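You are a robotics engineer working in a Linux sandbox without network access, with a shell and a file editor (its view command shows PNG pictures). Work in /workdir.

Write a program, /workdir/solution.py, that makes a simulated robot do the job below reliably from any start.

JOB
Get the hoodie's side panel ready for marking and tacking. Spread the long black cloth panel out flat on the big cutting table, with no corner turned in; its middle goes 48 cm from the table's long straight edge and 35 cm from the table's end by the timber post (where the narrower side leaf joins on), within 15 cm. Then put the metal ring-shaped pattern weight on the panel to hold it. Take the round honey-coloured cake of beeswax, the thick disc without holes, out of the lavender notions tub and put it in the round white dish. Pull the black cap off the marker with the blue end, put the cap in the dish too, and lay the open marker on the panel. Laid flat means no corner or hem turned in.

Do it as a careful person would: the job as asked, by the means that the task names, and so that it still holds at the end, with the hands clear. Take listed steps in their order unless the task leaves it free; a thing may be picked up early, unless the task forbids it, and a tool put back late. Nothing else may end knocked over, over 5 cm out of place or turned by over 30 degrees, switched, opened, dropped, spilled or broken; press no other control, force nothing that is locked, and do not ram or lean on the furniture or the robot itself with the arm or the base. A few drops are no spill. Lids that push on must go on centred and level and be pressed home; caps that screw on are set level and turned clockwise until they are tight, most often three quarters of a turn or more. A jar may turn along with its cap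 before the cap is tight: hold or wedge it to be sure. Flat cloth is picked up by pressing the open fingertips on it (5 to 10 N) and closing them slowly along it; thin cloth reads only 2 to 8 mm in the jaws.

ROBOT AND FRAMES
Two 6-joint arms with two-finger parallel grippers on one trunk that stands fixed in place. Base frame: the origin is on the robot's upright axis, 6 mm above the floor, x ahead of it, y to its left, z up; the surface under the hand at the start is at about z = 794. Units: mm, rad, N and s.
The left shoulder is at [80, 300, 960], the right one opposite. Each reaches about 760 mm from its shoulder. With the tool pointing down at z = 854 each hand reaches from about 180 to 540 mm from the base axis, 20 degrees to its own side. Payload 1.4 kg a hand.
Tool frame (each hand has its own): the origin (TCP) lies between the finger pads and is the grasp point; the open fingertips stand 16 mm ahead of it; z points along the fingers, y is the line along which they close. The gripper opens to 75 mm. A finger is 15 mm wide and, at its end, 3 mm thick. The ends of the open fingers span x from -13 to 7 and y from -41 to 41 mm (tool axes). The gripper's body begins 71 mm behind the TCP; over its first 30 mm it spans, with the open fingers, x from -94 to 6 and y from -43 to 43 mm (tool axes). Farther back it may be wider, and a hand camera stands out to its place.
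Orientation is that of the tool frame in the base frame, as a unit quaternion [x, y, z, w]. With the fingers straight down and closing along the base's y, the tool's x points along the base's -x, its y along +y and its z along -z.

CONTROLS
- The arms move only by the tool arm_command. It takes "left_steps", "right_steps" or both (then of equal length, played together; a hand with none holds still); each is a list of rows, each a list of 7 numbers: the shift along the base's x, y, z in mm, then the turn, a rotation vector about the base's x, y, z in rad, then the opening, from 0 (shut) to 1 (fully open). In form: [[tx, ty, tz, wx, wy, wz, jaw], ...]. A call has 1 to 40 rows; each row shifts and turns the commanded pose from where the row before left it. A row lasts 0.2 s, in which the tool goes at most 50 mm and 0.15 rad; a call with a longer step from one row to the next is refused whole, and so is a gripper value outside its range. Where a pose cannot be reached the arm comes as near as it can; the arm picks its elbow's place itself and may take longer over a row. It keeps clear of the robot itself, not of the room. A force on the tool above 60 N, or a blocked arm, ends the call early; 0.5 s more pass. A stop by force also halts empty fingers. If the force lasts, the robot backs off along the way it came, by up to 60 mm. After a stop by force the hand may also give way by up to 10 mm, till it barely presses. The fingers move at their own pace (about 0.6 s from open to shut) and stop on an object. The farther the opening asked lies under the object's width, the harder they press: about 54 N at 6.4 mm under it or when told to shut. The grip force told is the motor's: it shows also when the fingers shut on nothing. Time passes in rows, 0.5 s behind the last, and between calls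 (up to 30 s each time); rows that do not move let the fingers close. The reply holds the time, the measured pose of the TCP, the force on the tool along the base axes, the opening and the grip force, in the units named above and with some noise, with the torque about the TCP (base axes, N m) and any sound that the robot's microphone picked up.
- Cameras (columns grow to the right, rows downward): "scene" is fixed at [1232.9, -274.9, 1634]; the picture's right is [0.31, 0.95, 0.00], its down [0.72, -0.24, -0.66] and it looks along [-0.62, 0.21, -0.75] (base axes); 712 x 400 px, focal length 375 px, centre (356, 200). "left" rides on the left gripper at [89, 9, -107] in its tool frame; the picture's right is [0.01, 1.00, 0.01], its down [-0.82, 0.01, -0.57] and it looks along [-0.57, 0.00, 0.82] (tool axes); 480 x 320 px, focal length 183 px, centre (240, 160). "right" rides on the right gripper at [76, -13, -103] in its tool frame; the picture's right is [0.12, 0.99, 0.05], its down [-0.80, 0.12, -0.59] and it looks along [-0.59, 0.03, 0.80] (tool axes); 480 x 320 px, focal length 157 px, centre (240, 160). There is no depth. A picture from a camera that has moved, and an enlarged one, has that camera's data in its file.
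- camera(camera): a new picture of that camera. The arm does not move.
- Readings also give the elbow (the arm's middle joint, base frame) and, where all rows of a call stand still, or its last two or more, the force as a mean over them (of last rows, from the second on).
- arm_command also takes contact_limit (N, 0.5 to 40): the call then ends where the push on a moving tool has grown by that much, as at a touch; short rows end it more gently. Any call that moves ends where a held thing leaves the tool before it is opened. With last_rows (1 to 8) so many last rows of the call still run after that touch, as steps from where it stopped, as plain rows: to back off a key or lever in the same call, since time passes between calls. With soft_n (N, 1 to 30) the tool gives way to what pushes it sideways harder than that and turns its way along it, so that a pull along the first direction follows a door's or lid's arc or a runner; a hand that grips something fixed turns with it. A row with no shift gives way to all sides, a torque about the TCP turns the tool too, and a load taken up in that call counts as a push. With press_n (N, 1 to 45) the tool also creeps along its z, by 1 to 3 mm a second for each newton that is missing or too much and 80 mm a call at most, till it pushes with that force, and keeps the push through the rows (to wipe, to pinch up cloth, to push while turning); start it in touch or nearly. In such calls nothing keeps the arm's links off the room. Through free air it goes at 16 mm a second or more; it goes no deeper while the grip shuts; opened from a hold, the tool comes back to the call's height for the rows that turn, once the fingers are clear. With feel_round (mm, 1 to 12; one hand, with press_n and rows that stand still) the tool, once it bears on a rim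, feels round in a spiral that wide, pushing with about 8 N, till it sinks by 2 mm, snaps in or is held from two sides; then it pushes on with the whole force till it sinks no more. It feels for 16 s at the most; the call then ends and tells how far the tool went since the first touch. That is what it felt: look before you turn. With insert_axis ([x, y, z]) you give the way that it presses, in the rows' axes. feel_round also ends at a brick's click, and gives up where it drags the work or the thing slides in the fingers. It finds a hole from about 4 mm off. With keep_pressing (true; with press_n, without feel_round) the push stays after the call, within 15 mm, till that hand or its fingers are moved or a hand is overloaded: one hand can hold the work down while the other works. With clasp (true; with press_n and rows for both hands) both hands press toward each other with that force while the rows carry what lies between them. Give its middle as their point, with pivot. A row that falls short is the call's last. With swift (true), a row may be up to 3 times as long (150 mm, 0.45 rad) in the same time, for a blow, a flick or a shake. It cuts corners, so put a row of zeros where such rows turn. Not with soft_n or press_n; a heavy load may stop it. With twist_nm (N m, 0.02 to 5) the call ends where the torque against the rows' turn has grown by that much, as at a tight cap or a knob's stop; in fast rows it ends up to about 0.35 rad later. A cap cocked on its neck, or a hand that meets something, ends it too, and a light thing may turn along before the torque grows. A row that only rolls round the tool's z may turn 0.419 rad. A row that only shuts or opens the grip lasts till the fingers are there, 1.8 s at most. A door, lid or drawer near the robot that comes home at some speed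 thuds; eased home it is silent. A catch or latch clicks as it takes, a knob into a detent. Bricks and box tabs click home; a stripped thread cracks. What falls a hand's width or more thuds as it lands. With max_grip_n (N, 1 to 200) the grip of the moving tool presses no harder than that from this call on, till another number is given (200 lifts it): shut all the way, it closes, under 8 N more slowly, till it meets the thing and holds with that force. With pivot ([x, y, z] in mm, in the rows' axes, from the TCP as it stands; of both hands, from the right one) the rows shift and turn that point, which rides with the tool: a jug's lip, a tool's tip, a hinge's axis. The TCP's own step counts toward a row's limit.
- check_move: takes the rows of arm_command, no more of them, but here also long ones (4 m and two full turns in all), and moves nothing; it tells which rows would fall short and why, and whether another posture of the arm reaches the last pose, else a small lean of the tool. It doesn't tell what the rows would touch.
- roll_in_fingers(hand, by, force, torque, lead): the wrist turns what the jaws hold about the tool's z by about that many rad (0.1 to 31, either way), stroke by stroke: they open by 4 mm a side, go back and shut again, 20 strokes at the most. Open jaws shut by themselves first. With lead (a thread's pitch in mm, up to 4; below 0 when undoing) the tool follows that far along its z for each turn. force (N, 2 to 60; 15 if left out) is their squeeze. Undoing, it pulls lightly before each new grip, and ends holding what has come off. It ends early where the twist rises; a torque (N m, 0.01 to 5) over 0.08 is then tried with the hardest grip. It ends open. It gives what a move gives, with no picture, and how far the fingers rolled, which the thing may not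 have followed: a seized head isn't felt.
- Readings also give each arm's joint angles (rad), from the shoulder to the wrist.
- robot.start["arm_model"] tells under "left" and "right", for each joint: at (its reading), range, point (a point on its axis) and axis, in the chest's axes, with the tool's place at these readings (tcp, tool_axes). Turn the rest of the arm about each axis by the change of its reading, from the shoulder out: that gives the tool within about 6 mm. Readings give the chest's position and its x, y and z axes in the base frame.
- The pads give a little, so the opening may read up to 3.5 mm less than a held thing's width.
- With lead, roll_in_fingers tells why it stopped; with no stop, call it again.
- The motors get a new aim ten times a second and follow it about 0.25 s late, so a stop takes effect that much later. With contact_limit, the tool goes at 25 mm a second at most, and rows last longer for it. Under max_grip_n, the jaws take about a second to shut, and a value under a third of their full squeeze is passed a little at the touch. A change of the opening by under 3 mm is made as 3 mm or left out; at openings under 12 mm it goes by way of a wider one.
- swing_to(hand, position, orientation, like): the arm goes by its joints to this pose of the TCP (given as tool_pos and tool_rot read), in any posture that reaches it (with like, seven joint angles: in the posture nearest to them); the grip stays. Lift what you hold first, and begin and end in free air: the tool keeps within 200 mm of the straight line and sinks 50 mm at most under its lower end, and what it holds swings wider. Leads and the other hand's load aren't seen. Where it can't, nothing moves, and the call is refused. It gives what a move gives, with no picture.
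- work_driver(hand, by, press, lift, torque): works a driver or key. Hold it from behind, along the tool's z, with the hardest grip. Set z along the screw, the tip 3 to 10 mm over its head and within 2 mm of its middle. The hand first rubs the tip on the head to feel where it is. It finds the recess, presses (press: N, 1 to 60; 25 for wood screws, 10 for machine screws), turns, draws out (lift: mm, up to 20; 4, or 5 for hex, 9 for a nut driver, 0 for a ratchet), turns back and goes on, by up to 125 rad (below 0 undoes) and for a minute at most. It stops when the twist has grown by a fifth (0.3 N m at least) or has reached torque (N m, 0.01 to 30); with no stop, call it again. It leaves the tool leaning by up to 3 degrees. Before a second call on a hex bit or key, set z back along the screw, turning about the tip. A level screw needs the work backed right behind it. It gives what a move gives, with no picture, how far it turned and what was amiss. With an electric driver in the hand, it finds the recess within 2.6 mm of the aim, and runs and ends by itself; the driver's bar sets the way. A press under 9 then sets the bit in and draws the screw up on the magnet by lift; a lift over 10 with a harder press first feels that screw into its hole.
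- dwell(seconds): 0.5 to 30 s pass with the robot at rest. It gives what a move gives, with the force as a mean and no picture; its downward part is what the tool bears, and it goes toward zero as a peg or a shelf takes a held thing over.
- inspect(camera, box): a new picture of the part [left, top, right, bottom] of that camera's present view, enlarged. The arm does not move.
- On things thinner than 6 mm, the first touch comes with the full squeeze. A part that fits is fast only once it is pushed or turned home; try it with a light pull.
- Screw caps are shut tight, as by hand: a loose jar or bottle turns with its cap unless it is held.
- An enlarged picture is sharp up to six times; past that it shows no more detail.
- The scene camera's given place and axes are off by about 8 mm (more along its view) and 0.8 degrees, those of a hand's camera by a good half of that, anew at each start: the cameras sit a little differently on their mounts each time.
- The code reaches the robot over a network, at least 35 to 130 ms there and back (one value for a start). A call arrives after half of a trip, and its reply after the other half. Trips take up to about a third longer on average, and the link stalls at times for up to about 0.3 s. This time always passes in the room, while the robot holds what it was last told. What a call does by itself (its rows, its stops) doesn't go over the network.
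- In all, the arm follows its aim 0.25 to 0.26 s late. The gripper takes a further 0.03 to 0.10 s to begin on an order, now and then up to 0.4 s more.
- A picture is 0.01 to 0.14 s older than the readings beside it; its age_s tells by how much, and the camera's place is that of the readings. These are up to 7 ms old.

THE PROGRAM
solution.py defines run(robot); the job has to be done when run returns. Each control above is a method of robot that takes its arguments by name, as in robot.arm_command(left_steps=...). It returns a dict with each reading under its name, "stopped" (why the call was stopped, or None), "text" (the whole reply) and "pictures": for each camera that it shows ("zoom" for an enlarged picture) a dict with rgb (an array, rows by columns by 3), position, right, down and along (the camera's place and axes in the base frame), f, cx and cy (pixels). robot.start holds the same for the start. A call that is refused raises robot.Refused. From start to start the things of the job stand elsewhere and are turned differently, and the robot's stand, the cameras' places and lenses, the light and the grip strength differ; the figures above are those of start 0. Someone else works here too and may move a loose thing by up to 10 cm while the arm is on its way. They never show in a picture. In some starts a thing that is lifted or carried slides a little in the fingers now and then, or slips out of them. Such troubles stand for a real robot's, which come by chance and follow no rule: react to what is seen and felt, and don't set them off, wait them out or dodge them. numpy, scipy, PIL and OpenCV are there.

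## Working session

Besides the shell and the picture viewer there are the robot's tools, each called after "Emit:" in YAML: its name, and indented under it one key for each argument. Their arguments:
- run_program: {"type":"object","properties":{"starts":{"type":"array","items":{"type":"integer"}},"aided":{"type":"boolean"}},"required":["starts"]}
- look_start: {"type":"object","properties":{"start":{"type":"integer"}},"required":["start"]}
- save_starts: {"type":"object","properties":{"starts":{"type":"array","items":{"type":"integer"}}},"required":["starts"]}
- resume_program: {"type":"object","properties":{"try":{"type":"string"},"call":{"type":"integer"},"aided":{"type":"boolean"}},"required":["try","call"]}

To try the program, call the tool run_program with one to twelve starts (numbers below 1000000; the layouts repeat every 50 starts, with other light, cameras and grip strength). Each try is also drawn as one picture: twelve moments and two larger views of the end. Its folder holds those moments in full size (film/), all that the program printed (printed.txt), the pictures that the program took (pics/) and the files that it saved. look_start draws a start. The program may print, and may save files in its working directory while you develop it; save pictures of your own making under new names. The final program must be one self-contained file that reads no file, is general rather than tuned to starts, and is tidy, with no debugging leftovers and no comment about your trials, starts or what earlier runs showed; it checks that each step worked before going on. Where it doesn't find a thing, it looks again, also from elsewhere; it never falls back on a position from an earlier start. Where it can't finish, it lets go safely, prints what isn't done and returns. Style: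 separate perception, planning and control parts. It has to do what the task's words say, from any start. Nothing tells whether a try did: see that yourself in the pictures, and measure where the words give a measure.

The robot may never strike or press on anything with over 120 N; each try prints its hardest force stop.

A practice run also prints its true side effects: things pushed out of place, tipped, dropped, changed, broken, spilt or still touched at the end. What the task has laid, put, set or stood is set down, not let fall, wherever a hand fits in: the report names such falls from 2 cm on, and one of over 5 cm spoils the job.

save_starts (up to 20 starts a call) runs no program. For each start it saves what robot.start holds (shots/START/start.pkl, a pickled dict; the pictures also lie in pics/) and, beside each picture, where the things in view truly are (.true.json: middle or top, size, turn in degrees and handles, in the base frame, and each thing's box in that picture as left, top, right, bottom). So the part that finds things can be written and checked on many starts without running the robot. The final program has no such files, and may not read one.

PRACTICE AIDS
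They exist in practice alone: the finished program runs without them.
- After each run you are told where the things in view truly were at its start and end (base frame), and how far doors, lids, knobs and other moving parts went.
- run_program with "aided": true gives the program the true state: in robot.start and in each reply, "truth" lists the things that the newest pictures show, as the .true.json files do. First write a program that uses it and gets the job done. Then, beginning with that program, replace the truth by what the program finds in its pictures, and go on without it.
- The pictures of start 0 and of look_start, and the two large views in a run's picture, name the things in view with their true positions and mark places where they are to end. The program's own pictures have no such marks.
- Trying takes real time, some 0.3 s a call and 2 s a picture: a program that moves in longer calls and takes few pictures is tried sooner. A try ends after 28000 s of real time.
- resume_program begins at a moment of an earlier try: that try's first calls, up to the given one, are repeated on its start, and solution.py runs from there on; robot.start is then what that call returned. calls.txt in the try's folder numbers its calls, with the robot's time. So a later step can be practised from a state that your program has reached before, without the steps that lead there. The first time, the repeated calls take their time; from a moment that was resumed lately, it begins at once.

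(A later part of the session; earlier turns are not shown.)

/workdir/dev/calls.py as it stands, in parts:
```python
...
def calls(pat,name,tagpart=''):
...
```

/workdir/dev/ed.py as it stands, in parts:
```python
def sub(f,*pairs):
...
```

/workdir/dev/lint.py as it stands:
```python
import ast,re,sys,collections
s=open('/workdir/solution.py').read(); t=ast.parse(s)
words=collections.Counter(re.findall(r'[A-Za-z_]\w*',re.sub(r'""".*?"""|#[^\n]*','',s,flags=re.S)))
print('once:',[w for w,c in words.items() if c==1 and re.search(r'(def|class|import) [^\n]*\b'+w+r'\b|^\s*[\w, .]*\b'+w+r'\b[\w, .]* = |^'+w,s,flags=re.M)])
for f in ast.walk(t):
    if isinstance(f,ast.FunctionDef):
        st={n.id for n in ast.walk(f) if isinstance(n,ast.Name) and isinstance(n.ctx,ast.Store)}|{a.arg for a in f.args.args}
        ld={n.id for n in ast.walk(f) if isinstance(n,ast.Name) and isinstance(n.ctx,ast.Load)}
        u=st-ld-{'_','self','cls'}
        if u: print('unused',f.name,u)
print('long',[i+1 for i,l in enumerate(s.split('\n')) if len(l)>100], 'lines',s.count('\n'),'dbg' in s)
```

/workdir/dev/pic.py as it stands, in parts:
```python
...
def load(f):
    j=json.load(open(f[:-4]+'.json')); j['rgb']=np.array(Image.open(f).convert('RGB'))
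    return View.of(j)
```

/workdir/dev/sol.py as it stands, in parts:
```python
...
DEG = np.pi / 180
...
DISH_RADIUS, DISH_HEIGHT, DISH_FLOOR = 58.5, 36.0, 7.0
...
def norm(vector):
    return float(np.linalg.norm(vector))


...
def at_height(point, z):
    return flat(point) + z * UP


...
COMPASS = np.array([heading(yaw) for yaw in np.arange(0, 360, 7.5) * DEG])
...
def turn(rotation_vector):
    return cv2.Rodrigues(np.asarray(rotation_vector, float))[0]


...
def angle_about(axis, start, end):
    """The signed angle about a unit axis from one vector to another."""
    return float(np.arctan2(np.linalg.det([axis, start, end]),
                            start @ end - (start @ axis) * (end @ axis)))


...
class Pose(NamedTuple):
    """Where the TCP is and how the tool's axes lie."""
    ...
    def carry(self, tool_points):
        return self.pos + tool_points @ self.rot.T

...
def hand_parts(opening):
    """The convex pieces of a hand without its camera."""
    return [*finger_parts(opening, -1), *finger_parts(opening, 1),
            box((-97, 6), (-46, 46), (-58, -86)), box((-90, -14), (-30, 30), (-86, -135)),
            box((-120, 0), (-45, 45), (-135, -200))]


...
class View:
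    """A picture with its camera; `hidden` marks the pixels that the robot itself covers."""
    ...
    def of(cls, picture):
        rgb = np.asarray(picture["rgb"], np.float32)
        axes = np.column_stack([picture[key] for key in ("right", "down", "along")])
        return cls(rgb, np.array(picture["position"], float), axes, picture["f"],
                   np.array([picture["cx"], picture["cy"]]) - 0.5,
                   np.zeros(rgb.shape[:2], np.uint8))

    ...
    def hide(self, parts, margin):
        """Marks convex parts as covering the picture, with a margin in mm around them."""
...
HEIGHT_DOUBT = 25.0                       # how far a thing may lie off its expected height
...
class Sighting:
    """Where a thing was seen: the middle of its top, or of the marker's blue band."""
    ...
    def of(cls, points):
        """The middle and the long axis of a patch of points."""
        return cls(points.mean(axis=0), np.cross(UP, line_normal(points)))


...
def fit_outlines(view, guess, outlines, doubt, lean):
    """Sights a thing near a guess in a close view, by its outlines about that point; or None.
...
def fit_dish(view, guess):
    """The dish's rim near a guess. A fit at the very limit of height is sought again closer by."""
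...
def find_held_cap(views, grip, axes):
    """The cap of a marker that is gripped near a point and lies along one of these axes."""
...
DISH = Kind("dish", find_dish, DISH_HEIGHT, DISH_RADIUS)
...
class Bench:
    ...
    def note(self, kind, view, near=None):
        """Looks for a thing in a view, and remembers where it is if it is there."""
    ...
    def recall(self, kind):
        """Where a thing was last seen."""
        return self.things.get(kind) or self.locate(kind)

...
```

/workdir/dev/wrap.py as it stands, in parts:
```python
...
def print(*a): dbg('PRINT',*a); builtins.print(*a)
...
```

```bash
cd /workdir && sed -n 194,222p src/60_job.py; grep -n "rise\b\|feel_table\|learn_height\|table_felt" src/60_job.py; grep -n "def reaching_dish" -A14 src/60_job.py; grep -n "def spread_panel" -A45 src/60_job.py; sed -n 20,45p runs/048_start44/trace.txt | cut -c1-170
```

```text
                pos, rot = arm.pose
                views.append(self.rig.hand_view(arm).moved(pos, rot.T, -pos))
                arm.camera_shift = find_camera_shift(views, arm.opening)

    def align_scene_camera(self):
        """Shifts the scene camera so that it sees the panel where the right hand does."""
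        arm, panel = self.rig.right, self.panel
        for back in (130, 170, 90):
            self.travel(arm, Pose(panel.middle - back * heading(panel.yaw) + 100 * UP,
                                  attitude(panel.yaw)))
            by_hand = match_panel(self.rig.hand_view(arm), panel)
            by_scene = match_panel(self.rig.scene_view(), panel)
            if by_hand and by_scene:
                shift = flat(by_hand.middle - by_scene.middle)
                self.rig.scene_shift += shift
                return shift
        raise Trouble("the right hand does not see the panel")

    def felt_table(self, arm):
        """Takes the table's height from fingertips that stand on it."""
        rise = arm.pose.carry(TIP_CORNER)[2] - self.table_z
        self.table_z += rise
        self.edge.point[2] += rise
        self.rig.scene_shift[2] += rise


class Handler:
    """Takes things up and sets them down."""

214:        rise = arm.pose.carry(TIP_CORNER)[2] - self.table_z
215:        self.table_z += rise
216:        self.edge.point[2] += rise
217:        self.rig.scene_shift[2] += rise
514:    def reaching_dish(self, arms, tilt):
515-        """Those of the hands that reach into the dish."""
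516-        dish = self.bench.recall(DISH).pos
517-        return [arm for arm in arms
518-                if plan_wax_spot(arm.chain, dish - 20 * UP, tilt, [])]
519-
520-    def move_wax(self):
521-        """Sets the wax on the dish's floor, a little to one side to leave room for the cap."""
522-        def plan_spot(dish):
523-            away = unit(flat(dish.pos - self.left.chain.foot))
524-            return plan_wax_spot(arm.chain, dish.pos + 5 * away - (DISH_HEIGHT - DISH_FLOOR) * UP,
525-                                 arm.load.tilt, self.bench.obstacles(WAX, DISH))
526-
527-        arm = self.handler.fetch(WAX, self.reaching_dish([self.right, self.left], WAX_TILT))
528-        self.handler.put_in_dish(arm, plan_spot, 25)
467:    def spread_panel(self):
468-        """Draws the panel most of the way, smooths it if need be, and pushes it the rest."""
469-        self.bench.see_panel()
470-        if self.panel_miss() > GOAL_TOLERANCE + SLIDE_LEAD:
471-            self.slide(SLIDE_LEAD)
472-        for _ in range(2):
473-            if not self.panel_is_flat():
474-                self.drag(plan_smoothing(self.right.chain, self.bench.panel, self.spread))
475-        if self.panel_miss() > GOAL_TOLERANCE - 40:
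476-            self.slide(0.0)
477-
478-    def slide(self, ahead):
479-        bench = self.bench
480-        for kind in (RING, DISH, MARKER):
481-            bench.locate(kind)
482-        panel = bench.see_panel()
483-        self.drag(plan_slide(self.right.chain, panel, self.goal, ahead, bench.obstacles()))
484-
485-    def drag(self, way):
486-        """Clears the panel's way, presses the open fingertips on it and takes it along."""
487-        bench, arm, panel = self.bench, self.right, self.bench.panel
488-        need(way, "the hand cannot take the panel where it belongs")
489-        hems = [pose.carry(way[0].local(panel.outline)) for pose in way]
490-        if arm.load:
491-            self.handler.put_aside(arm, np.vstack(hems))
492-        for kind in self.things_within(hems):
493-            self.handler.put_aside(self.handler.fetch(kind, [arm]), np.vstack(hems))
494-        arm.jaw = SLIDE_OPENING
495-        bench.park(self.left)
496-        bench.travel(arm, way[0].shifted(50 * UP))
497-        now = match_panel(self.rig.scene_view(), panel)
498-        need(now and norm(now.middle - panel.middle) < 20, "the panel is no longer where it was")
499-        need(arm.touch_down(way[0], 22, 35), "the fingers felt no table under the panel")
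500-        bench.felt_table(arm)
501-        way = [pose.shifted((arm.pose.pos[2] - way[0].pos[2]) * UP) for pose in way]
502-        arm.push(way[:1], -7 * UP)
503-        arm.push(way[1:], -7 * UP + 1.5 * unit(flat(way[-1].pos - way[0].pos)))
504-        arm.lift_off(45)
505-        bench.see_panel()
506-
507-    def weight_panel(self):
508-        arm = self.handler.fetch(RING, [self.right])
509-        self.handler.put_on_panel(arm, lambda panel: plan_ring_spot(
510-            arm.chain, panel, arm.load.tilt, self.bench.obstacles()))
511-
512-    # ---- The wax
[21] t=35 r n=8 [ 168.7 -599.2  995.7] lag [-1.3  0.8 -4.3] [0.7 0.8 0.4] F [ 0.4 -1.4 -0.9] T [-0.5  0.8  0.9] o 75.0 travel<park<first_seen<see_furniture<get_ready<att
[22] find_tub [518.8  18.8 846. ]
[24] find_panel (array([ 434.9, -568.2,  795. ]), -7, 352, 39324)
[25] find_panel (array([ 434.9, -568.2,  795. ]), -7, 352, 39336)
[26] find_ring Sighting(pos=array([ 352.2, -347.6,  802. ]), axis=None, up=None)
[27] find_dish Sighting(pos=array([ 434.8, -216.7,  830. ]), axis=None, up=None)
[28] find_marker Sighting(pos=array([ 344.6, -426.5,  806. ]), axis=array([-1. ,  0.1,  0. ]), up=None)
[29] find_panel (array([ 434.9, -568.2,  795. ]), -7, 352, 39328)
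[30] t=43 r n=16 [ 474.1 -572.2  868.4] lag [-0.1 -1.5  6.9] [-0.2 -0.3  0.3] F [-2.   0.8  2.2] T [0.3 0.2 0.7] o 65.9 travel<drag<slide<spread_panel<attempt
[31] match_panel (array([ 439.1, -566.7,  795. ]), -7, 352, 39328)
[32] t=44 r n=2 [ 474.6 -571.6  845.1] lag [ 0.3 -2.4  6.6] [-0.3 -0.4  0.3] F [ 0.2 -0.3  2. ] T [0.3 0.5 0.3] o 65.9 line<move<touch_down<drag<slide<spread_panel<attem
[33] t=45 r n=2 [ 475.1 -570.9  834.7] lag [ 1.2 -2.5  7.8] [-0.5 -0.9  0.3] F [ 2.5 -2.8  1.5] T [0.2 0.9 0.5] o 65.9 line<move<touch_down<drag<slide<spread_panel<attem
[34] t=46 r n=1 [ 476.5 -571.6  833.7] lag [ 3.2 -3.4 11.8] [-0.7 -1.5  0. ] F [-5.2  2.4  2.5] T [-0.2 -0.1  0.8] o 65.9 line<sink<touch_down<drag<slide<spread_panel<att
[35] t=47 r n=1 [ 478.8 -573.2  833.5] lag [ 7.1 -5.6 16.6] [-1.2 -2.4 -0. ] F [-0.6  0.   3.8] T [1.1 0.2 0.3] o 65.9 line<sink<touch_down<drag<slide<spread_panel<attem
[36] t=48 r n=5 [ 476.8 -572.3  832.5] lag [ 30.2 -19.6  33.4] [-4.7 -7.8 -0.5] F [ 1.9 -1.1  5.1] T [ 1.5 -0.5  0. ] o 65.9 push<drag<slide<spread_panel<attempt
[38] t=58 r n=41 [ 670.9 -323.4  830.8] lag [22.3 -7.9 41.5] [-0.  -6.4 -0.5] F [-11.7  -2.1   4.7] T [ 1.4 -0.7  0.9] o 65.9 push<drag<slide<spread_panel<attempt
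[39] t=60 r n=7 [ 672.  -324.2  838.2] lag [ 1.1 -0.8 -0.6] [ 0.  -0.3 -0.1] F [13.4 -0.2 -0.3] T [0.4 1.1 0.1] o 65.9 lift_off<drag<slide<spread_panel<attempt
[40] t=61 r n=4 [ 668.5 -323.4  876.2] lag [-1.3 -0.8 -0.2] [-0.  -0.1 -0.3] F [-14.2   0.3  -1. ] T [-0.2 -0.8  0. ] o 65.9 line<move<lift_off<drag<slide<spread_panel<at
[41] t=66 r n=21 [ 171.3 -603.3  998.3] lag [ 1.3 -3.3 -1.7] [-0.2  0.3 -0.1] F [ 1.7 -3.9  1.4] T [-0.6  0.6 -0.3] o 65.9 travel<park<first_seen<see_panel<drag<slide<spr
[42] find_panel (array([ 635.5, -341. ,  818.1]), 22, 352, 38776)
[42] flat 2.2797337650935674 0.9860644898789543 miss 66.67391045373421 goal [ 702.1 -339.1  794. ]
[42] flat 2.2797337650935674 0.9860644898789543 miss 66.67391045373421 goal [ 702.1 -339.1  794. ]
[43] find_panel (array([ 635.4, -341. ,  818.1]), 22, 352, 38764)
[43] flat 2.2538498718154187 0.985759332723019 miss 66.70273289581529 goal [ 702.1 -339.1  794. ]
[44] find_ring Sighting(pos=array([ 352.4, -347.8,  825.1]), axis=None, up=None)
[45] t=72 r n=21 [ 347.2 -347.   913. ] lag [ 0.3 -1.1 -0.8] [0.2 0.6 0.1] F [ 3.2 -0.6  0. ] T [0.  0.7 0.6] o 75.0 travel<close_in<take<take_with_any<fetch<weight_pa
```

```bash
cd /workdir && grep -n "felt_table" -B3 src/60_job.py | tail -12; python3 - <<'E'
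import glob,re,numpy as np
num=lambda s:[float(x) for x in re.findall(r'-?\d+\.\d*',s)]
W=[];C=[]
for f in sorted(glob.glob('runs/0[34]*/trace.txt')):
    L=open(f).read().split('\n'); g=None
    for i,l in enumerate(L):
        if 'find_dish Sighting' in l: g=num(l)[2]
        if 'travel<put_in_dish' in l and ' rim ' in L[i+1]:
            n=num(L[i+1]); z=g+n[3]
            if 'move_wax' in l:
                nx=next((num(x)[2] for x in L[i:] if 'find_dish Sighting' in x),np.nan); W.append((f[5:-10],n[0],z-g,z-nx))
            else:
                nx=next((num(x)[2] for x in L[i:] if 'find_dish Sighting' in x),np.nan); C.append((f[5:-10],n[0],z-g,z-nx))
            g=z
for name,A in (('wax',W),('cap',C)):
    a=np.array([x[1:] for x in A]); print(name,len(a))
    print(' score',np.sort(a[:,0]).round(2)[:8]); print(' vs remembered',np.sort(a[:,1]).round().astype(int)); print(' vs felt',np.sort(a[:,2]).round())
E
python3 - <<'E'
import sys; sys.path.insert(0,'/workdir/dev')
from calls import *
print(sum(1 for _ in calls('04*','fit_dish')), sum(1 for _ in calls('04*','fit_outlines')))
E
cat dev/sol.py | head -5; cat build.sh; grep -n "for name in\|startswith" dev/wrap.py
```

```text
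211-
212:    def felt_table(self, arm):
--
290-            arm.open_to(2 * kind.radius + 2)          # slip in between it and its neighbours
291-            arm.sink(Pose(at_height(arm.pose.pos, grasp.pos[2]), grasp.rot), 10)
292-        elif touched and arm is self.rig.right and abs(arm.pose.pos[2] - grasp.pos[2]) < 12:
293:            self.bench.felt_table(arm)
--
497-        now = match_panel(self.rig.scene_view(), panel)
498-        need(now and norm(now.middle - panel.middle) < 20, "the panel is no longer where it was")
499-        need(arm.touch_down(way[0], 22, 35), "the fingers felt no table under the panel")
500:        bench.felt_table(arm)
wax 76
 score [0.26 0.29 0.29 0.3  0.3  0.3  0.3  0.31]
 vs remembered [-25 -25 -14  -8  -8  -7  -7  -7  -7  -6  -6  -6  -6  -6  -5  -5  -5  -5
  -5  -4  -4  -4  -4  -4  -4  -4  -4  -4  -4  -3  -3  -3  -3  -3  -2  -2
  -2  -2  -2  -2  -2  -2  -2  -2  -1  -1  -1  -1  -1  -1   0   0   0   0
   1   1   1   1   2   2   2   3   3   3   5   5   8   9  10  11  11  12
  13  14  16  19]
 vs felt [-24. -24. -15. -11.  -6.  -5.  -5.  -4.  -4.  -4.  -4.  -4.  -4.  -4.
  -4.  -4.  -3.  -3.  -3.  -3.  -3.  -3.  -2.  -2.  -2.  -2.  -2.  -2.
  -2.  -2.  -2.  -2.  -2.  -2.  -2.  -2.  -2.  -2.  -2.  -2.  -2.  -2.
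  -2.  -1.  -1.  -1.  -1.  -1.  -1.  -1.  -1.  -1.  -1.  -1.  -0.  -0.
  -0.  -0.   0.   0.   0.   0.   0.   0.   0.   0.   0.   1.   1.   1.
   1.   1.   2.   2.   2.   3.]
cap 80
 score [0.29 0.29 0.3  0.3  0.31 0.32 0.32 0.32]
 vs remembered [-25 -18 -17 -16 -16 -15 -12 -11 -10 -10 -10  -9  -8  -8  -7  -7  -7  -6
  -6  -6  -6  -5  -5  -5  -4  -4  -4  -4  -3  -3  -3  -2  -2  -2  -2  -2
  -2  -2  -2  -2  -1  -1  -1   0   0   0   0   0   0   1   2   2   2   2
   3   4   4   4   4   4   5   6   6   6   7   8   8   8   9   9  10  10
  11  12  12  13  14  14  15  16]
 vs felt [-25. -16.  -9.  -9.  -8.  -8.  -7.  -7.  -7.  -7.  -6.  -6.  -5.  -5.
  -4.  -4.  -3.  -3.  -3.  -3.  -3.  -3.  -3.  -2.  -2.  -2.  -2.  -2.
  -2.  -2.  -2.  -2.  -1.  -1.  -1.  -0.   0.   0.   1.   1.   1.   1.
   1.   1.   2.   2.   2.   2.   2.   2.   3.   3.   3.   3.   3.   4.
   6.   8.   8.   9.   9.  10.  10.  10.  12.  12.  12.  13.  14.  14.
  14.  15.  15.  16.  16.  16.  16.  17.  17.  18.]
0 0
"""Gets a hoodie's side panel ready for marking and tacking, with a two-armed robot.

The panel is slid flat to its place and weighted with the ring, the beeswax goes into the dish,
and the marker is uncapped: its cap goes into the dish, the open marker onto the panel.

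#!/bin/bash
cd /workdir; cat src/[0-9]*.py > dev/sol.py
if [ "$1" = final ]; then grep -v "^ *dbg(" dev/sol.py > solution.py; elif [ -n "$1" ]; then cat dev/sol.py dev/wrap.py "$@" > solution.py; fi
21:                ex=[l for l in rep['text'].split('\n') if not l.startswith(('t:','left_','right_','chest','right joints','left joints','stops so'))]
```

```bash
cd /workdir && python3 - <<'E'
import sys; sys.path.insert(0,'dev')
from ed import sub
sub('30',('''def fit_dish(view, guess):
    """The dish's rim near a guess. A fit at the very limit of height is sought again closer by."""
    for doubt in (HEIGHT_DOUBT, HEIGHT_DOUBT / 2):
        dish = fit_outlines(view, guess, [DISH_RADIUS * COMPASS], [40, 40, doubt], 7 * DEG)
        if not dish or abs(dish.pos[2] - guess[2]) < doubt - 1:
            return dish
    return None
''','''def fit_dish(view, guess, height_doubt):
    """The dish's rim near a guess; its wall has like outlines lower down, so the height counts."""
    return fit_outlines(view, guess, [DISH_RADIUS * COMPASS], [40, 40, height_doubt], 7 * DEG)
'''))
sub('60',('''        bench = self.bench
        for _ in range(4):
            dish = bench.recall(DISH)
''','''        bench = self.bench
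        height_doubt = 10 if arm is self.rig.right else 20    # the right hand has felt the table
        for _ in range(4):
            dish = Sighting(at_height(bench.recall(DISH).pos, bench.table_z + DISH_HEIGHT))
'''),('''            seen = (fit_dish(view, dish.pos) or bench.note(DISH, view, dish.pos)
''','''            seen = (fit_dish(view, dish.pos, height_doubt) or bench.note(DISH, view, dish.pos)
'''))
E
./build.sh dev/none.py; grep -n "def move_cap" -A24 src/60_job.py; nproc
cat > dev/t_fd2.py <<'E'
import os; os.environ['OMP_NUM_THREADS']='1'; os.environ['OPENBLAS_NUM_THREADS']='1'
import sys, json, glob, re, numpy as np, cv2, pickle
sys.path.insert(0,'dev')
from PIL import Image
import sol as S
from scipy.spatial.transform import Rotation as R
from multiprocessing import Pool
np.set_printoptions(precision=0, suppress=True, linewidth=200)
num=lambda s:[float(x) for x in re.findall(r'-?\d+\.\d*',s)]
ax=lambda d: np.column_stack([d[k] for k in ('right','down','along')])
def one(f):
    run=f[:-10]; T=open(f).read().split('\n'); out=[]; sc=[]
    S.dbg=lambda *a: sc.append(a[1])
    try: L=pickle.load(open(run+'/log.pkl','rb'))
    except Exception: return out
    shift={}; hand=None; g=None
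    for i,l in enumerate(T):
        m=re.match(r'\[(\d+)\] t=\d+ ([lr]) ',l)
        if m: hand={'l':'left','r':'right'}[m[2]]; k=int(m[1])
        if 'find_camera_shift [' in l: shift[hand]=num(l)
        if 'find_dish Sighting' in l: g=np.array(num(l)[:3])
        if 'travel<put_in_dish' in l and ' rim ' in T[i+1]:
            old=g+num(T[i+1])[1:4]
            z=next((num(x)[2] for x in T[i:] if 'find_dish Sighting' in x),None)
            r=next(L[j][1] for j in range(k,-1,-1) if hand+'_tool_pos' in L[j][1]); pt=np.array(r[hand+'_tool_pos']); Rt=R.from_quat(r[hand+'_tool_rot']).as_matrix()
            r0=L[0][1]; d0=json.load(open(f'{run}/pics/000_{hand}.json'))
            cam=pt+Rt@R.from_quat(r0[hand+'_tool_rot']).as_matrix().T@(np.array(d0['position'])-r0[hand+'_tool_pos'])
            e,p=min((np.linalg.norm(cam-json.load(open(p))['position']),p) for p in glob.glob(f'{run}/pics/*_{hand}.json'))
            if e<2 and z:
                d=json.load(open(p)); d['rgb']=np.array(Image.open(p[:-4]+'png').convert('RGB'))
                v=S.View.of(d); v.origin+=Rt@shift.get(hand,[0,0,0])
                v.hide([S.Pose(pt,Rt).carry(q) for q in S.hand_parts(r[hand+'_opening'])],3)
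                res=[]
                for dx in ([0,0,0],[3,-2,1],[-2,3,-1]):
                    s=S.fit_dish(v,S.at_height(g,z)+dx,10 if hand=='right' else 20)
                    res.append(s.pos if s else np.full(3,np.nan))
                res=np.array(res)
                out.append((run[5:],p.split('/')[-1][:-5],old[2]-z,res[:,2]-z,np.linalg.norm(res-old,axis=1),np.array(sc[-3:])*100))
            g=old
    return out
if __name__=='__main__':
    A=sum(Pool(4).map(one,sorted(glob.glob('runs/0[34]*/trace.txt'))),[])
    print(len(A))
    for a in A:
        if not (a[4]<5).all(): print(a[0],a[1],'old dz',round(a[2]),'new dz',a[3],'diff',a[4],'score',a[5])
E
timeout 560 python3 dev/t_fd2.py
```

```text
575:    def move_cap(self):
576-        bench = self.bench
577-        need(self.uncapped, "the cap is still on the marker")
578-        bench.park(self.right)
579-        wax, dish = bench.things.get(WAX), bench.things.get(DISH)
580-        wax_offset = wax.pos - dish.pos if wax and dish else 0
581-        arm = self.handler.fetch(CAP, self.reaching_dish([self.left, self.right], CAP_TILT))
582-        self.handler.put_in_dish(arm, lambda dish: plan_cap_spot(
583-            arm.chain, dish.pos, dish.pos + wax_offset, arm.load.spine,
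584-            bench.obstacles(WAX, DISH)), -2)
585-
586-    def lay_marker(self):
587-        need(self.uncapped, "the cap is still on the marker")
588-        arm = self.handler.fetch(MARKER, [self.right], plan_marker_grasp)
589-        self.bench.park(self.left)
590-        self.handler.put_on_panel(arm, lambda panel: plan_marker_spot(
591-            arm.chain, panel, self.bench.obstacles()))
592-
593-    # ---- When something goes wrong
594-
595-    def attempt(self, name, do, done, check_first=False):
596-        """Does a step until it is seen to be done; tells whether it is."""
597-        for tried in range(ATTEMPTS):
598-            try:
599-                if (tried or check_first) and done():
2
156
030_start167 226_left old dz -25 new dz [10. 10. 10.] diff [40. 39. 39.] score [29. 29. 29.]
030_start167 228_left old dz -16 new dz [20. 21. 11.] diff [57. 56. 47.] score [38. 39. 36.]
033_start33 145_right old dz -24 new dz [-1. -2. -1.] diff [31. 31. 31.] score [32. 32. 32.]
034_start17 141_right old dz -15 new dz [-2. -2. -2.] diff [15. 15. 15.] score [33. 33. 33.]
046_start33 145_right old dz -24 new dz [-1. -1. -1.] diff [34. 34. 34.] score [32. 32. 32.]
```

```bash
cd /workdir && sed -n 533,574p src/60_job.py; grep -n "class Meeting" -A34 src/40_plan.py; grep -n "def find_held_cap\|def find_held" -A40 src/30_find.py | head -60; grep -h "find_held" runs/04[56]*/trace.txt | cut -c1-150 | head -6
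```

```text
    def pull_cap(self):
        holder, puller = self.right, self.left
        if holder.holds(MARKER):
            self.handler.put_aside(holder)            # to take a fresh hold
        self.handler.fetch(MARKER, [holder], plan_marker_grasp)
        self.bench.travel(holder, Meeting.barrel)
        holder.settle(Meeting.barrel, 3)
        self.grip_cap()
        start = puller.pose
        self.uncapped = need(self.rig.pull_apart(puller, holder, Meeting.to_tip),
                             "the cap does not come off")
        puller.line(start.shifted(25 * Meeting.to_tip))

    def grip_cap(self):
        """Finds the held marker's cap from several sides, and grips it."""
        arm, views = self.left, []
        arm.jaw = CAP_OPENING
        lookouts = [Pose.putting(arm.camera, place, Meeting.looking)
                    for place in Meeting.camera_places]
        self.bench.travel(arm, lookouts[0].shifted([-30, 60, 0]))
        for lookout in lookouts:
            arm.move(lookout, 20)
            views.append(self.rig.hand_view(arm, mask_other=False))
        cap = need(find_held_cap(views, Meeting.grip, Meeting.possible_axes()),
                   "the cap is not to be seen on the held marker")
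        grasp = Meeting.cap.shifted(cap.pos - Meeting.place)
        before = grasp.shifted(grasp.rot @ [-25, 0, -28])
        arm.move(before.shifted(35 * UP), 20)
        arm.move(before)
        arm.settle(grasp)
        swivel = angle_about(Meeting.hinge, Meeting.to_tip, cap.axis)
        if abs(swivel) > 15 * DEG:                    # steer it back
            arm.open_to(2 * CAP_RADIUS + 10)
            straight = turn(-swivel * Meeting.hinge) @ cap.axis
            arm.settle(grasp.shifted(GRIP_TO_CAP * (straight - cap.axis)))
        arm.grip(self.load_of_puller(CAP, 0.0))

    @staticmethod
    def load_of_puller(kind, behind_cap):
        sighting = Sighting(Meeting.place - behind_cap * Meeting.to_tip, Meeting.to_tip)
        return Load(kind, Meeting.cap.local(kind.spine(sighting)), CAP_TILT - 10 * DEG)

214:class Meeting:
215-    """How the two hands meet at the marker: one holds the barrel, the other the cap.
216-
217-    The hands lie over to either side, which keeps the pull's lever on the weak wrists short,
218-    and high enough for them to spring apart when the cap gives.
219-    """
220-    place = np.array([390.0, -180.0, 935.0])
221-    level = turn(-30 * DEG * UP)
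222-    axes = level @ turn([0, 15 * DEG, 0])
223-    to_tip = -axes[:, 0]
224-    cap = Pose.putting(CAP_IN_HAND, place, axes @ attitude(0, CAP_TILT, -52 * DEG))
225-    grip = place - GRIP_TO_CAP * to_tip
226-    barrel = Pose.putting(marker_in_hand()[0], grip, axes @ attitude(0, MARKER_TILT, 61 * DEG))
227-    hinge = barrel.rot[:, 1]              # about which the marker may swivel in the fingers
228-    camera_places = place + np.array([[-120, 95, 90], [-105, 55, 130], [-115, 5, 125]]) @ level.T
229-    looking = axes @ attitude(0, CAP_TILT - 6 * DEG, -52 * DEG)
230-
231-    @classmethod
232-    def possible_axes(cls):
233-        """The ways in which the marker may point, having swivelled or with the hands askew."""
234-        across = np.cross(cls.hinge, cls.to_tip)
235-        return [turn(swivel * DEG * cls.hinge) @ turn(lean * DEG * across) @ cls.to_tip
236-                for swivel in range(-36, 37, 6) for lean in range(-16, 17, 8)]
237-
238-
239-# ---- Places to set things down
240-
241-def plan_ring_spot(chain, panel, tilt, obstacles):
242-    """The pose that sets the ring down just past the panel's middle, leaving the marker room."""
243-    spots = [(back, panel.middle + (30 - back) * heading(panel.yaw)) for back in range(0, 151, 10)]
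244-    poses = ((0.15 * back + 40 * more + 4 * abs(yaw),
245-              standing(spot, attitude(yaw_of(spot - chain.foot) + yaw, tilt + more)))
246-             for back, spot in spots for more in degrees(0, 3, 6) for yaw in degrees(0, 20, 40))
247-    return plan_pose(chain, poses, MAX_OPENING, obstacles)
248-
442:def find_held_cap(views, grip, axes):
443-    """The cap of a marker that is gripped near a point and lies along one of these axes."""
444-    offsets = box(*[np.arange(-39, 40, 1.5)] * 3)
445-    best_score, best = 0.55, None
446-    for axis in axes:
447-        expected = grip + GRIP_TO_CAP * axis
448-        scores = np.mean([cap_scores(view, expected, axis, expected + offsets) for view in views],
449-                         axis=0) - (offsets ** 2).sum(axis=1) / 120 ** 2
450-        if scores.max() > best_score:
451-            best_score, best = scores.max(), Sighting(expected + offsets[scores.argmax()], axis)
452-    dbg('held cap', round(best_score, 2), best)
453-    return best
454-
455-
456-def find_fingertip(view, tip, root):
457-    """The pixel of a dark fingertip against a pale background, near where it should be."""
458-    guess, per_mm = view.project(tip), view.focal / view.depth(tip)
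459-    pixels = np.stack(np.indices(view.hidden.shape)[::-1], -1)
460-    window = np.linalg.norm(pixels - guess, axis=2) < 17 * per_mm
461-    grey = cv2.GaussianBlur(view.rgb.mean(axis=2), (0, 0), 0.2 * per_mm)
462-    dark, pale = np.percentile(grey[window], [1, 60])
463-    labels, count = ndimage.label(window & (grey < 0.6 * dark + 0.4 * pale))
464-    if pale < 1.6 * dark or count == 0:
465-        return None
466-    ahead = (pixels - guess) @ unit(guess - view.project(root)) / per_mm
467-    finger = labels == 1 + np.bincount(labels[ahead < 0], minlength=2)[1:].argmax()
468-    wedge, point = (finger & (ahead > ahead[finger].max() - length) for length in (6, 1))
469-    return pixels[point].mean(axis=0) if 15 < wedge.sum() / per_mm ** 2 < 45 else None
470-
471-
472-def find_camera_shift(views, opening):
473-    """How far a hand's camera sits from its given place; the views are in the tool frame."""
474-    tips = np.array([[6.0, side * (opening / 2 + 1.2), FINGERTIP] for side in (-1, 1)])
475-    sightings = [[find_fingertip(view, tip, tip * [0, 1.1, -0.7]) for view in views]
476-                 for tip in tips]
477-    camera = views[0]
478-    for pixels in itertools.product(*sightings):
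479-        if all(pixel is not None for pixel in pixels):
480-            fit = least_squares(lambda shift: (camera.project(tips - shift) - pixels).ravel(),
481-                                np.zeros(3))
482-            if norm(fit.fun) * camera.depth(tips[0]) / camera.focal < 1.5 and norm(fit.x) < 20:
```

```bash
cd /workdir && cat > dev/t_sw.py <<'E'
import os; os.environ['OMP_NUM_THREADS']='1'; os.environ['OPENBLAS_NUM_THREADS']='1'
import sys, json, glob, re, time, numpy as np, cv2, pickle
sys.path.insert(0,'dev')
from PIL import Image
import sol as S
from multiprocessing import Pool
np.set_printoptions(precision=0, suppress=True, linewidth=200)
M=S.Meeting; DEG=S.DEG
ax=lambda d: np.column_stack([d[k] for k in ('right','down','along')])
def one(run):
    out=[]; sc=[]; S.dbg=lambda *a: sc.append(a[1])
    P=[p for p in sorted(glob.glob(run+'/pics/*_left.json'))]
    D=[json.load(open(p)) for p in P]
    for i in range(len(P)-2):
        if all(np.linalg.norm(np.array(D[i+k]['position'])-M.camera_places[k])<30 for k in range(3)):
            views=[]
            for k in range(3):
                d=D[i+k]; d['rgb']=np.array(Image.open(P[i+k][:-4]+'png').convert('RGB')); v=S.View.of(d)
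                Rt=ax(d)@ax(D[0]).T@np.diag([-1.,1,-1]); pt=v.origin-Rt@[85,0,-105]
                v.hide([S.Pose(pt,Rt).carry(q) for q in S.hand_parts(S.CAP_OPENING)],3); views.append(v)
            across=np.cross(M.hinge,M.to_tip); res=[]
            for sw in (range(-36,37,6),[-72,-64,-56,-48,48,56,64,72]):
                axes=[S.turn(s*DEG*M.hinge)@S.turn(l*DEG*across)@M.to_tip for s in sw for l in range(-16,17,8)]
                c=S.find_held_cap(views,M.grip,axes)
                res.append((sc[-1],c and round(S.angle_about(M.hinge,M.to_tip,c.axis)/DEG)))
            out.append(f"{run[5:].replace('_start','/')}:{P[i].split('/')[-1][:3]} {res[0][0]}@{res[0][1]} vs {res[1][0]}@{res[1][1]}")
    return out
if __name__=='__main__':
    for o in Pool(2).imap(one,sorted(sum((glob.glob('runs/'+a) for a in sys.argv[1:]),[]))): print(*o,end=' | ',flush=True)
E
timeout 560 python3 dev/t_sw.py '047*' '046*' '045*' '038*' '036*'
```

```text
036/200:204 0.86@6 vs 0.55@None | 036/201:186 0.87@-6 vs 0.55@None | 036/202:196 0.98@0 vs 0.55@None | 036/203:184 1.03@0 vs 0.55@None | 036/204:187 0.96@0 vs 0.55@None | 036/205:197 1.08@0 vs 0.55@None | 036/206:193 0.9@6 vs 0.55@None | 036/207:181 0.79@-6 vs 0.55@None | 036/208:182 0.97@0 vs 0.55@None | 036/209:179 0.88@-6 vs 0.55@None | 036/210:205 0.73@-6 vs 0.55@None | 036/211:186 0.91@6 vs 0.55@None | 038/150:209 0.89@6 vs 0.55@None | 038/159:183 0.86@-6 vs 0.55@None | 038/202:179 0.92@0 vs 0.55@None | 038/212:180 1.0@0 vs 0.55@None | 038/213:190 0.83@0 vs 0.55@None | 038/214:186 0.99@0 vs 0.55@None | 038/215:201 0.81@-6 vs 0.55@None | 038/216:205 0.93@0 vs 0.55@None | 038/217:178 0.84@6 vs 0.55@None |  | 038/219:186 1.07@6 vs 0.55@None | 038/220:209 0.91@0 vs 0.55@None | 045/217:177 0.83@6 vs 0.55@None | 045/218:227 0.89@6 vs 0.55@None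 | 045/220:203 0.87@0 vs 0.55@None | 045/318:211 0.69@6 vs 0.55@None | 045/331:220 0.83@-6 vs 0.55@None | 045/350:208 0.79@6 vs 0.55@None | 045/402:182 0.98@0 vs 0.55@None | 045/404:185 0.89@0 vs 0.55@None | 045/413:184 0.87@0 vs 0.55@None | 046/12:236 0.98@0 vs 0.55@None | 046/185:241 0.81@0 vs 0.55@None | 046/220:203 0.84@0 vs 0.55@None | 046/23:207 0.92@0 vs 0.55@None | 046/24:200 0.83@0 vs 0.55@None | 046/27:185 0.9@0 vs 0.55@None | 046/30:208 0.99@0 vs 0.55@None | 046/33:181 0.95@0 vs 0.55@None | 046/35:206 0.87@0 vs 0.55@None | 046/413:188 0.8@0 vs 0.55@None | 047/40:185 0.78@-12 vs 0.55@None | 047/41:203 0.92@-30 vs 0.9@-48 047/41:257 0.76@0 vs 0.55@None | 047/42:181 1.02@6 vs 0.55@None | 047/43:204 0.75@0 vs 0.55@None | 047/44:178 0.82@-6 vs 0.55@None | 047/45:202 0.97@0 vs 0.55@None | 047/46:206 0.9@0 vs 0.55@None | 047/47:204 0.92@-6 vs 0.55@None | 047/48:210 0.87@6 vs 0.55@72 | 047/49:184 1.08@6 vs 0.55@None | 
```

```bash
cd /workdir && cat > solution.py <<'E'
def run(robot):
    print(robot.start["text"][:1500])
    for c in ("scene", "left", "right"):
        robot.camera(camera=c)
E
grep -n "def play" -A28 src/50_control.py | sed -n 28,70p
```

```text
96-        self.move(pose.shifted(early * UP), 6.0)
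97-        return self.sink(pose, late)
--
169:    def play(self, ways, **options):
170-        """Aims each of these arms at its poses one after the other, a row each."""
171-        for arm, poses in ways.items():
172-            need(poses and all(poses), f"the {arm.name} hand cannot reach there")
173-        for first in range(0, max(map(len, ways.values())), 40):
174-            steps = {f"{arm.name}_steps": arm.rows(poses[first:first + 40])
175-                     for arm, poses in ways.items()}
176-            try:
177-                self.readings = self.robot.arm_command(**steps, **options)
178-            except self.robot.Refused as refusal:
179-                raise Trouble(f"a move was refused: {refusal}") from refusal
180-            cut_short = self.readings["stopped"] or (
181-                "out of reach" in self.readings["text"] and "an arm fell short of its aim")
182-            for arm, poses in ways.items():
183-                arm.aim = arm.pose if cut_short else poses[first:first + 40][-1]
184-            self.heard_pop |= "heard: pop" in self.readings["text"]
185-            self.check_loads()
186-            need(not cut_short, cut_short)
187-
188-    def check_loads(self):
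189-        empty = [arm for arm in self.arms if arm.load and arm.opening < 1.2 * arm.load.kind.radius]
190-        lost = " and the ".join(arm.load.kind.name for arm in empty)
191-        for arm in empty:
192-            arm.load = None
193-        need(not empty, f"the {lost} slipped out of the fingers")
194-
195-    def rest(self):
196-        """Lets the arms and fingers come to rest."""
197-        self.readings = self.robot.dwell(seconds=1.5)
```

Emit:
resume_program:
  try: "047_start41"
  call: 187

```text
start 41: the program ran to its end; ended at 255 s after 3 calls; force stops 0; side effects: marker blue is still touched; marker blue/cap is still touched; marker blue lies mostly off the cloth; picture: runs/049_start41/film.png
truly, at the start (base frame, mm): black side panel middle [501.0, -444.0, 802.0], its own corners [[337.0, -372.0, 802.0], [327.0, -483.0, 802.0], [664.0, -509.0, 802.0], [673.0, -397.0, 802.0]], 100% lying open; left end of the cutting table top [759.0, -216.0, 801.0], turned -93.0 degrees; pattern weight middle [360.0, -172.0, 805.0], turned 132.0 degrees; cake of beeswax middle [502.0, 33.0, 813.0], turned -97.0 degrees; sorting dish top [462.0, -113.0, 808.0], turned -78.0 degrees; fabric marker middle [355.0, -307.0, 808.0], turned -77.0 degrees; spool of thread middle [440.0, 251.0, 830.0], turned -87.0 degrees; spool of thread middle [429.0, 211.0, 830.0], turned -87.0 degrees; spool of thread middle [380.0, 201.0, 830.0], turned -87.0 degrees; spool of thread middle [497.0, 270.0, 830.0], turned -87.0 degrees; marker cap middle [301.0, -318.0, 808.0], turned -77.0 degrees; thread cone middle [491.0, 223.0, 850.0], turned -87.0 degrees; thread cone middle [405.0, 149.0, 850.0], turned -87.0 degrees; reel of ribbon middle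 [555.0, 253.0, 812.0], turned -87.0 degrees; card of bias binding middle [471.0, 149.0, 810.0], turned -79.0 degrees; spare button middle [349.0, 124.0, 806.0], turned -87.0 degrees
truly, at the end (base frame, mm): black side panel middle [676.0, -213.0, 802.0], its own corners [[503.0, -254.0, 802.0], [562.0, -349.0, 802.0], [843.0, -164.0, 802.0], [782.0, -71.0, 802.0]], 100% lying open; left end of the cutting table top [759.0, -216.0, 801.0], turned -93.0 degrees; pattern weight middle [672.0, -193.0, 807.0], turned 118.0 degrees; cake of beeswax middle [475.0, -118.0, 816.0], turned -100.0 degrees; sorting dish top [467.0, -115.0, 808.0], turned -77.0 degrees; fabric marker middle [451.0, -197.0, 917.0], turned -149.0 degrees; marker cap middle [424.0, -150.0, 922.0], turned -149.0 degrees; sorting dish middle [467.0, -115.0, 819.0], turned -77.0 degrees; chalk pencil middle [478.0, 5.0, 810.0], turned 95.0 degrees; big purple bead middle [459.0, 22.0, 813.0], turned -87.0 degrees; ribbed plastic tag middle [423.0, 62.0, 807.0], turned -112.0 degrees; thread cone middle [549.0, 66.0, 837.0], turned 49.0 degrees; spare button middle [355.0, 91.0, 806.0], turned -57.0 degrees; wooden bead middle [607.0, 41.0, 812.0], turned -87.0 degrees; spare button middle [349.0, 124.0, 806.0], turned -87.0 degrees; wooden bead middle [604.0, 59.0, 812.0], turned -87.0 degrees
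t: 255.2
left_tool_pos: [410.0, -150.1, 917.4]
left_tool_rot: [-0.012, 0.911, -0.389, 0.136]
left_wrist_force: [1.5, 6.6, -2.8]
left_torque: [-0.1, -0.06, -0.08]
left_opening: 26.4
left_grasp_force: 2.4
left_joint angles: [0.752, 0.677, 0.0, 1.442, 0.229, 1.225, 0.925]
left_elbow: [195.3, 173.1, 1166.1]
right_tool_pos: [459.3, -232.9, 918.1]
right_tool_rot: [0.331, 0.799, 0.494, 0.091]
right_wrist_force: [-1.5, -3.2, 1.4]
right_torque: [-0.01, 0.05, 0.35]
right_opening: 13.9
right_grasp_force: 49.8
right_joint angles: [-0.225, 0.394, 0.0, 2.042, 0.168, 0.616, 0.843]
right_elbow: [178.0, -326.9, 1204.0]
left joints allow a turn about the tool's z of: [2.967, -1.047]
chest position: [0.3, -0.0, 960.1]
chest axes: [[1.0, 0.0, 0.0], [0.0, 1.0, 0.0], [0.0, 0.0, 1.0]]
```

Emit:
resume_program:
  try: "047_start41"
  call: 185

```text
start 41: the program ran to its end; ended at 253 s after 3 calls; force stops 0; side effects: marker blue is still touched; marker blue lies mostly off the cloth; picture: runs/050_start41/film.png
truly, at the start (base frame, mm): black side panel middle [501.0, -444.0, 802.0], its own corners [[337.0, -372.0, 802.0], [327.0, -483.0, 802.0], [664.0, -509.0, 802.0], [673.0, -397.0, 802.0]], 100% lying open; left end of the cutting table top [759.0, -216.0, 801.0], turned -93.0 degrees; pattern weight middle [360.0, -172.0, 805.0], turned 132.0 degrees; cake of beeswax middle [502.0, 33.0, 813.0], turned -97.0 degrees; sorting dish top [462.0, -113.0, 808.0], turned -78.0 degrees; fabric marker middle [355.0, -307.0, 808.0], turned -77.0 degrees; spool of thread middle [440.0, 251.0, 830.0], turned -87.0 degrees; spool of thread middle [429.0, 211.0, 830.0], turned -87.0 degrees; spool of thread middle [380.0, 201.0, 830.0], turned -87.0 degrees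; spool of thread middle [497.0, 270.0, 830.0], turned -87.0 degrees; marker cap middle [301.0, -318.0, 808.0], turned -77.0 degrees; thread cone middle [491.0, 223.0, 850.0], turned -87.0 degrees; thread cone middle [405.0, 149.0, 850.0], turned -87.0 degrees; reel of ribbon middle [555.0, 253.0, 812.0], turned -87.0 degrees; card of bias binding middle [471.0, 149.0, 810.0], turned -79.0 degrees; spare button middle [349.0, 124.0, 806.0], turned -87.0 degrees
truly, at the end (base frame, mm): black side panel middle [676.0, -213.0, 802.0], its own corners [[503.0, -254.0, 802.0], [562.0, -349.0, 802.0], [843.0, -164.0, 802.0], [782.0, -71.0, 802.0]], 100% lying open; left end of the cutting table top [759.0, -216.0, 801.0], turned -93.0 degrees; pattern weight middle [672.0, -193.0, 807.0], turned 118.0 degrees; cake of beeswax middle [475.0, -118.0, 816.0], turned -100.0 degrees; sorting dish top [467.0, -115.0, 808.0], turned -77.0 degrees; fabric marker middle [451.0, -191.0, 915.0], turned -149.0 degrees; marker cap middle [424.0, -144.0, 919.0], turned -149.0 degrees; sorting dish middle [467.0, -115.0, 819.0], turned -77.0 degrees; chalk pencil middle [478.0, 5.0, 810.0], turned 95.0 degrees; big purple bead middle [459.0, 22.0, 813.0], turned -87.0 degrees; ribbed plastic tag middle [423.0, 62.0, 807.0], turned -112.0 degrees; thread cone middle [549.0, 66.0, 837.0], turned 49.0 degrees; spare button middle [355.0, 91.0, 806.0], turned -57.0 degrees; wooden bead middle [607.0, 41.0, 812.0], turned -87.0 degrees; spare button middle [349.0, 124.0, 806.0], turned -87.0 degrees; wooden bead middle [604.0, 59.0, 812.0], turned -87.0 degrees
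t: 252.7
left_tool_pos: [416.5, -141.6, 920.7]
left_tool_rot: [0.015, 0.894, -0.43, 0.126]
left_wrist_force: [4.2, -1.8, 2.0]
left_torque: [0.02, 0.06, -0.07]
left_opening: 52.0
left_grasp_force: 0.2
left_joint angles: [0.705, 0.677, 0.0, 1.478, 0.15, 1.103, 0.881]
left_elbow: [201.3, 180.1, 1166.1]
right_tool_pos: [459.9, -229.7, 916.9]
right_tool_rot: [0.331, 0.803, 0.487, 0.092]
right_wrist_force: [0.3, -0.3, 1.3]
right_torque: [-0.08, 0.04, 0.0]
right_opening: 13.9
right_grasp_force: 49.8
right_joint angles: [-0.213, 0.389, 0.0, 2.042, 0.168, 0.637, 0.846]
right_elbow: [178.0, -324.9, 1204.0]
left joints allow a turn about the tool's z of: [2.967, -1.047]
chest position: [0.3, -0.0, 960.1]
chest axes: [[1.0, 0.0, 0.0], [0.0, 1.0, 0.0], [0.0, 0.0, 1.0]]
```

```bash
cd /workdir && ./build.sh final && python3 dev/lint.py && python3 -c "import solution" && grep -n "dbg\|open(\|pickle\|truth" solution.py; ls runs | sed 's/.*_start//' | sort -nu | tr '\n' ' '
```

```text
once: ['numpy', 'Exception', 'an', 'run']
long [] lines 2114 False
0 1 2 3 4 7 10 12 13 14 15 16 17 18 19 20 21 22 23 24 25 26 27 28 29 30 31 32 33 34 35 36 40 41 42 43 44 45 46 47 48 49 100 101 102 103 104 105 106 107 108 109 111 112 113 114 115 116 117 118 120 121 122 123 124 125 126 127 128 129 130 131 132 133 134 135 136 137 138 139 150 151 152 153 154 155 156 157 158 159 160 161 162 163 164 165 166 167 168 169 170 171 172 173 174 175 176 177 178 179 180 181 182 183 184 185 186 187 188 189 200 201 202 203 204 205 206 207 208 209 210 211 212 213 214 215 216 217 218 219 220 233 318 331 350 402 404 413 
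```

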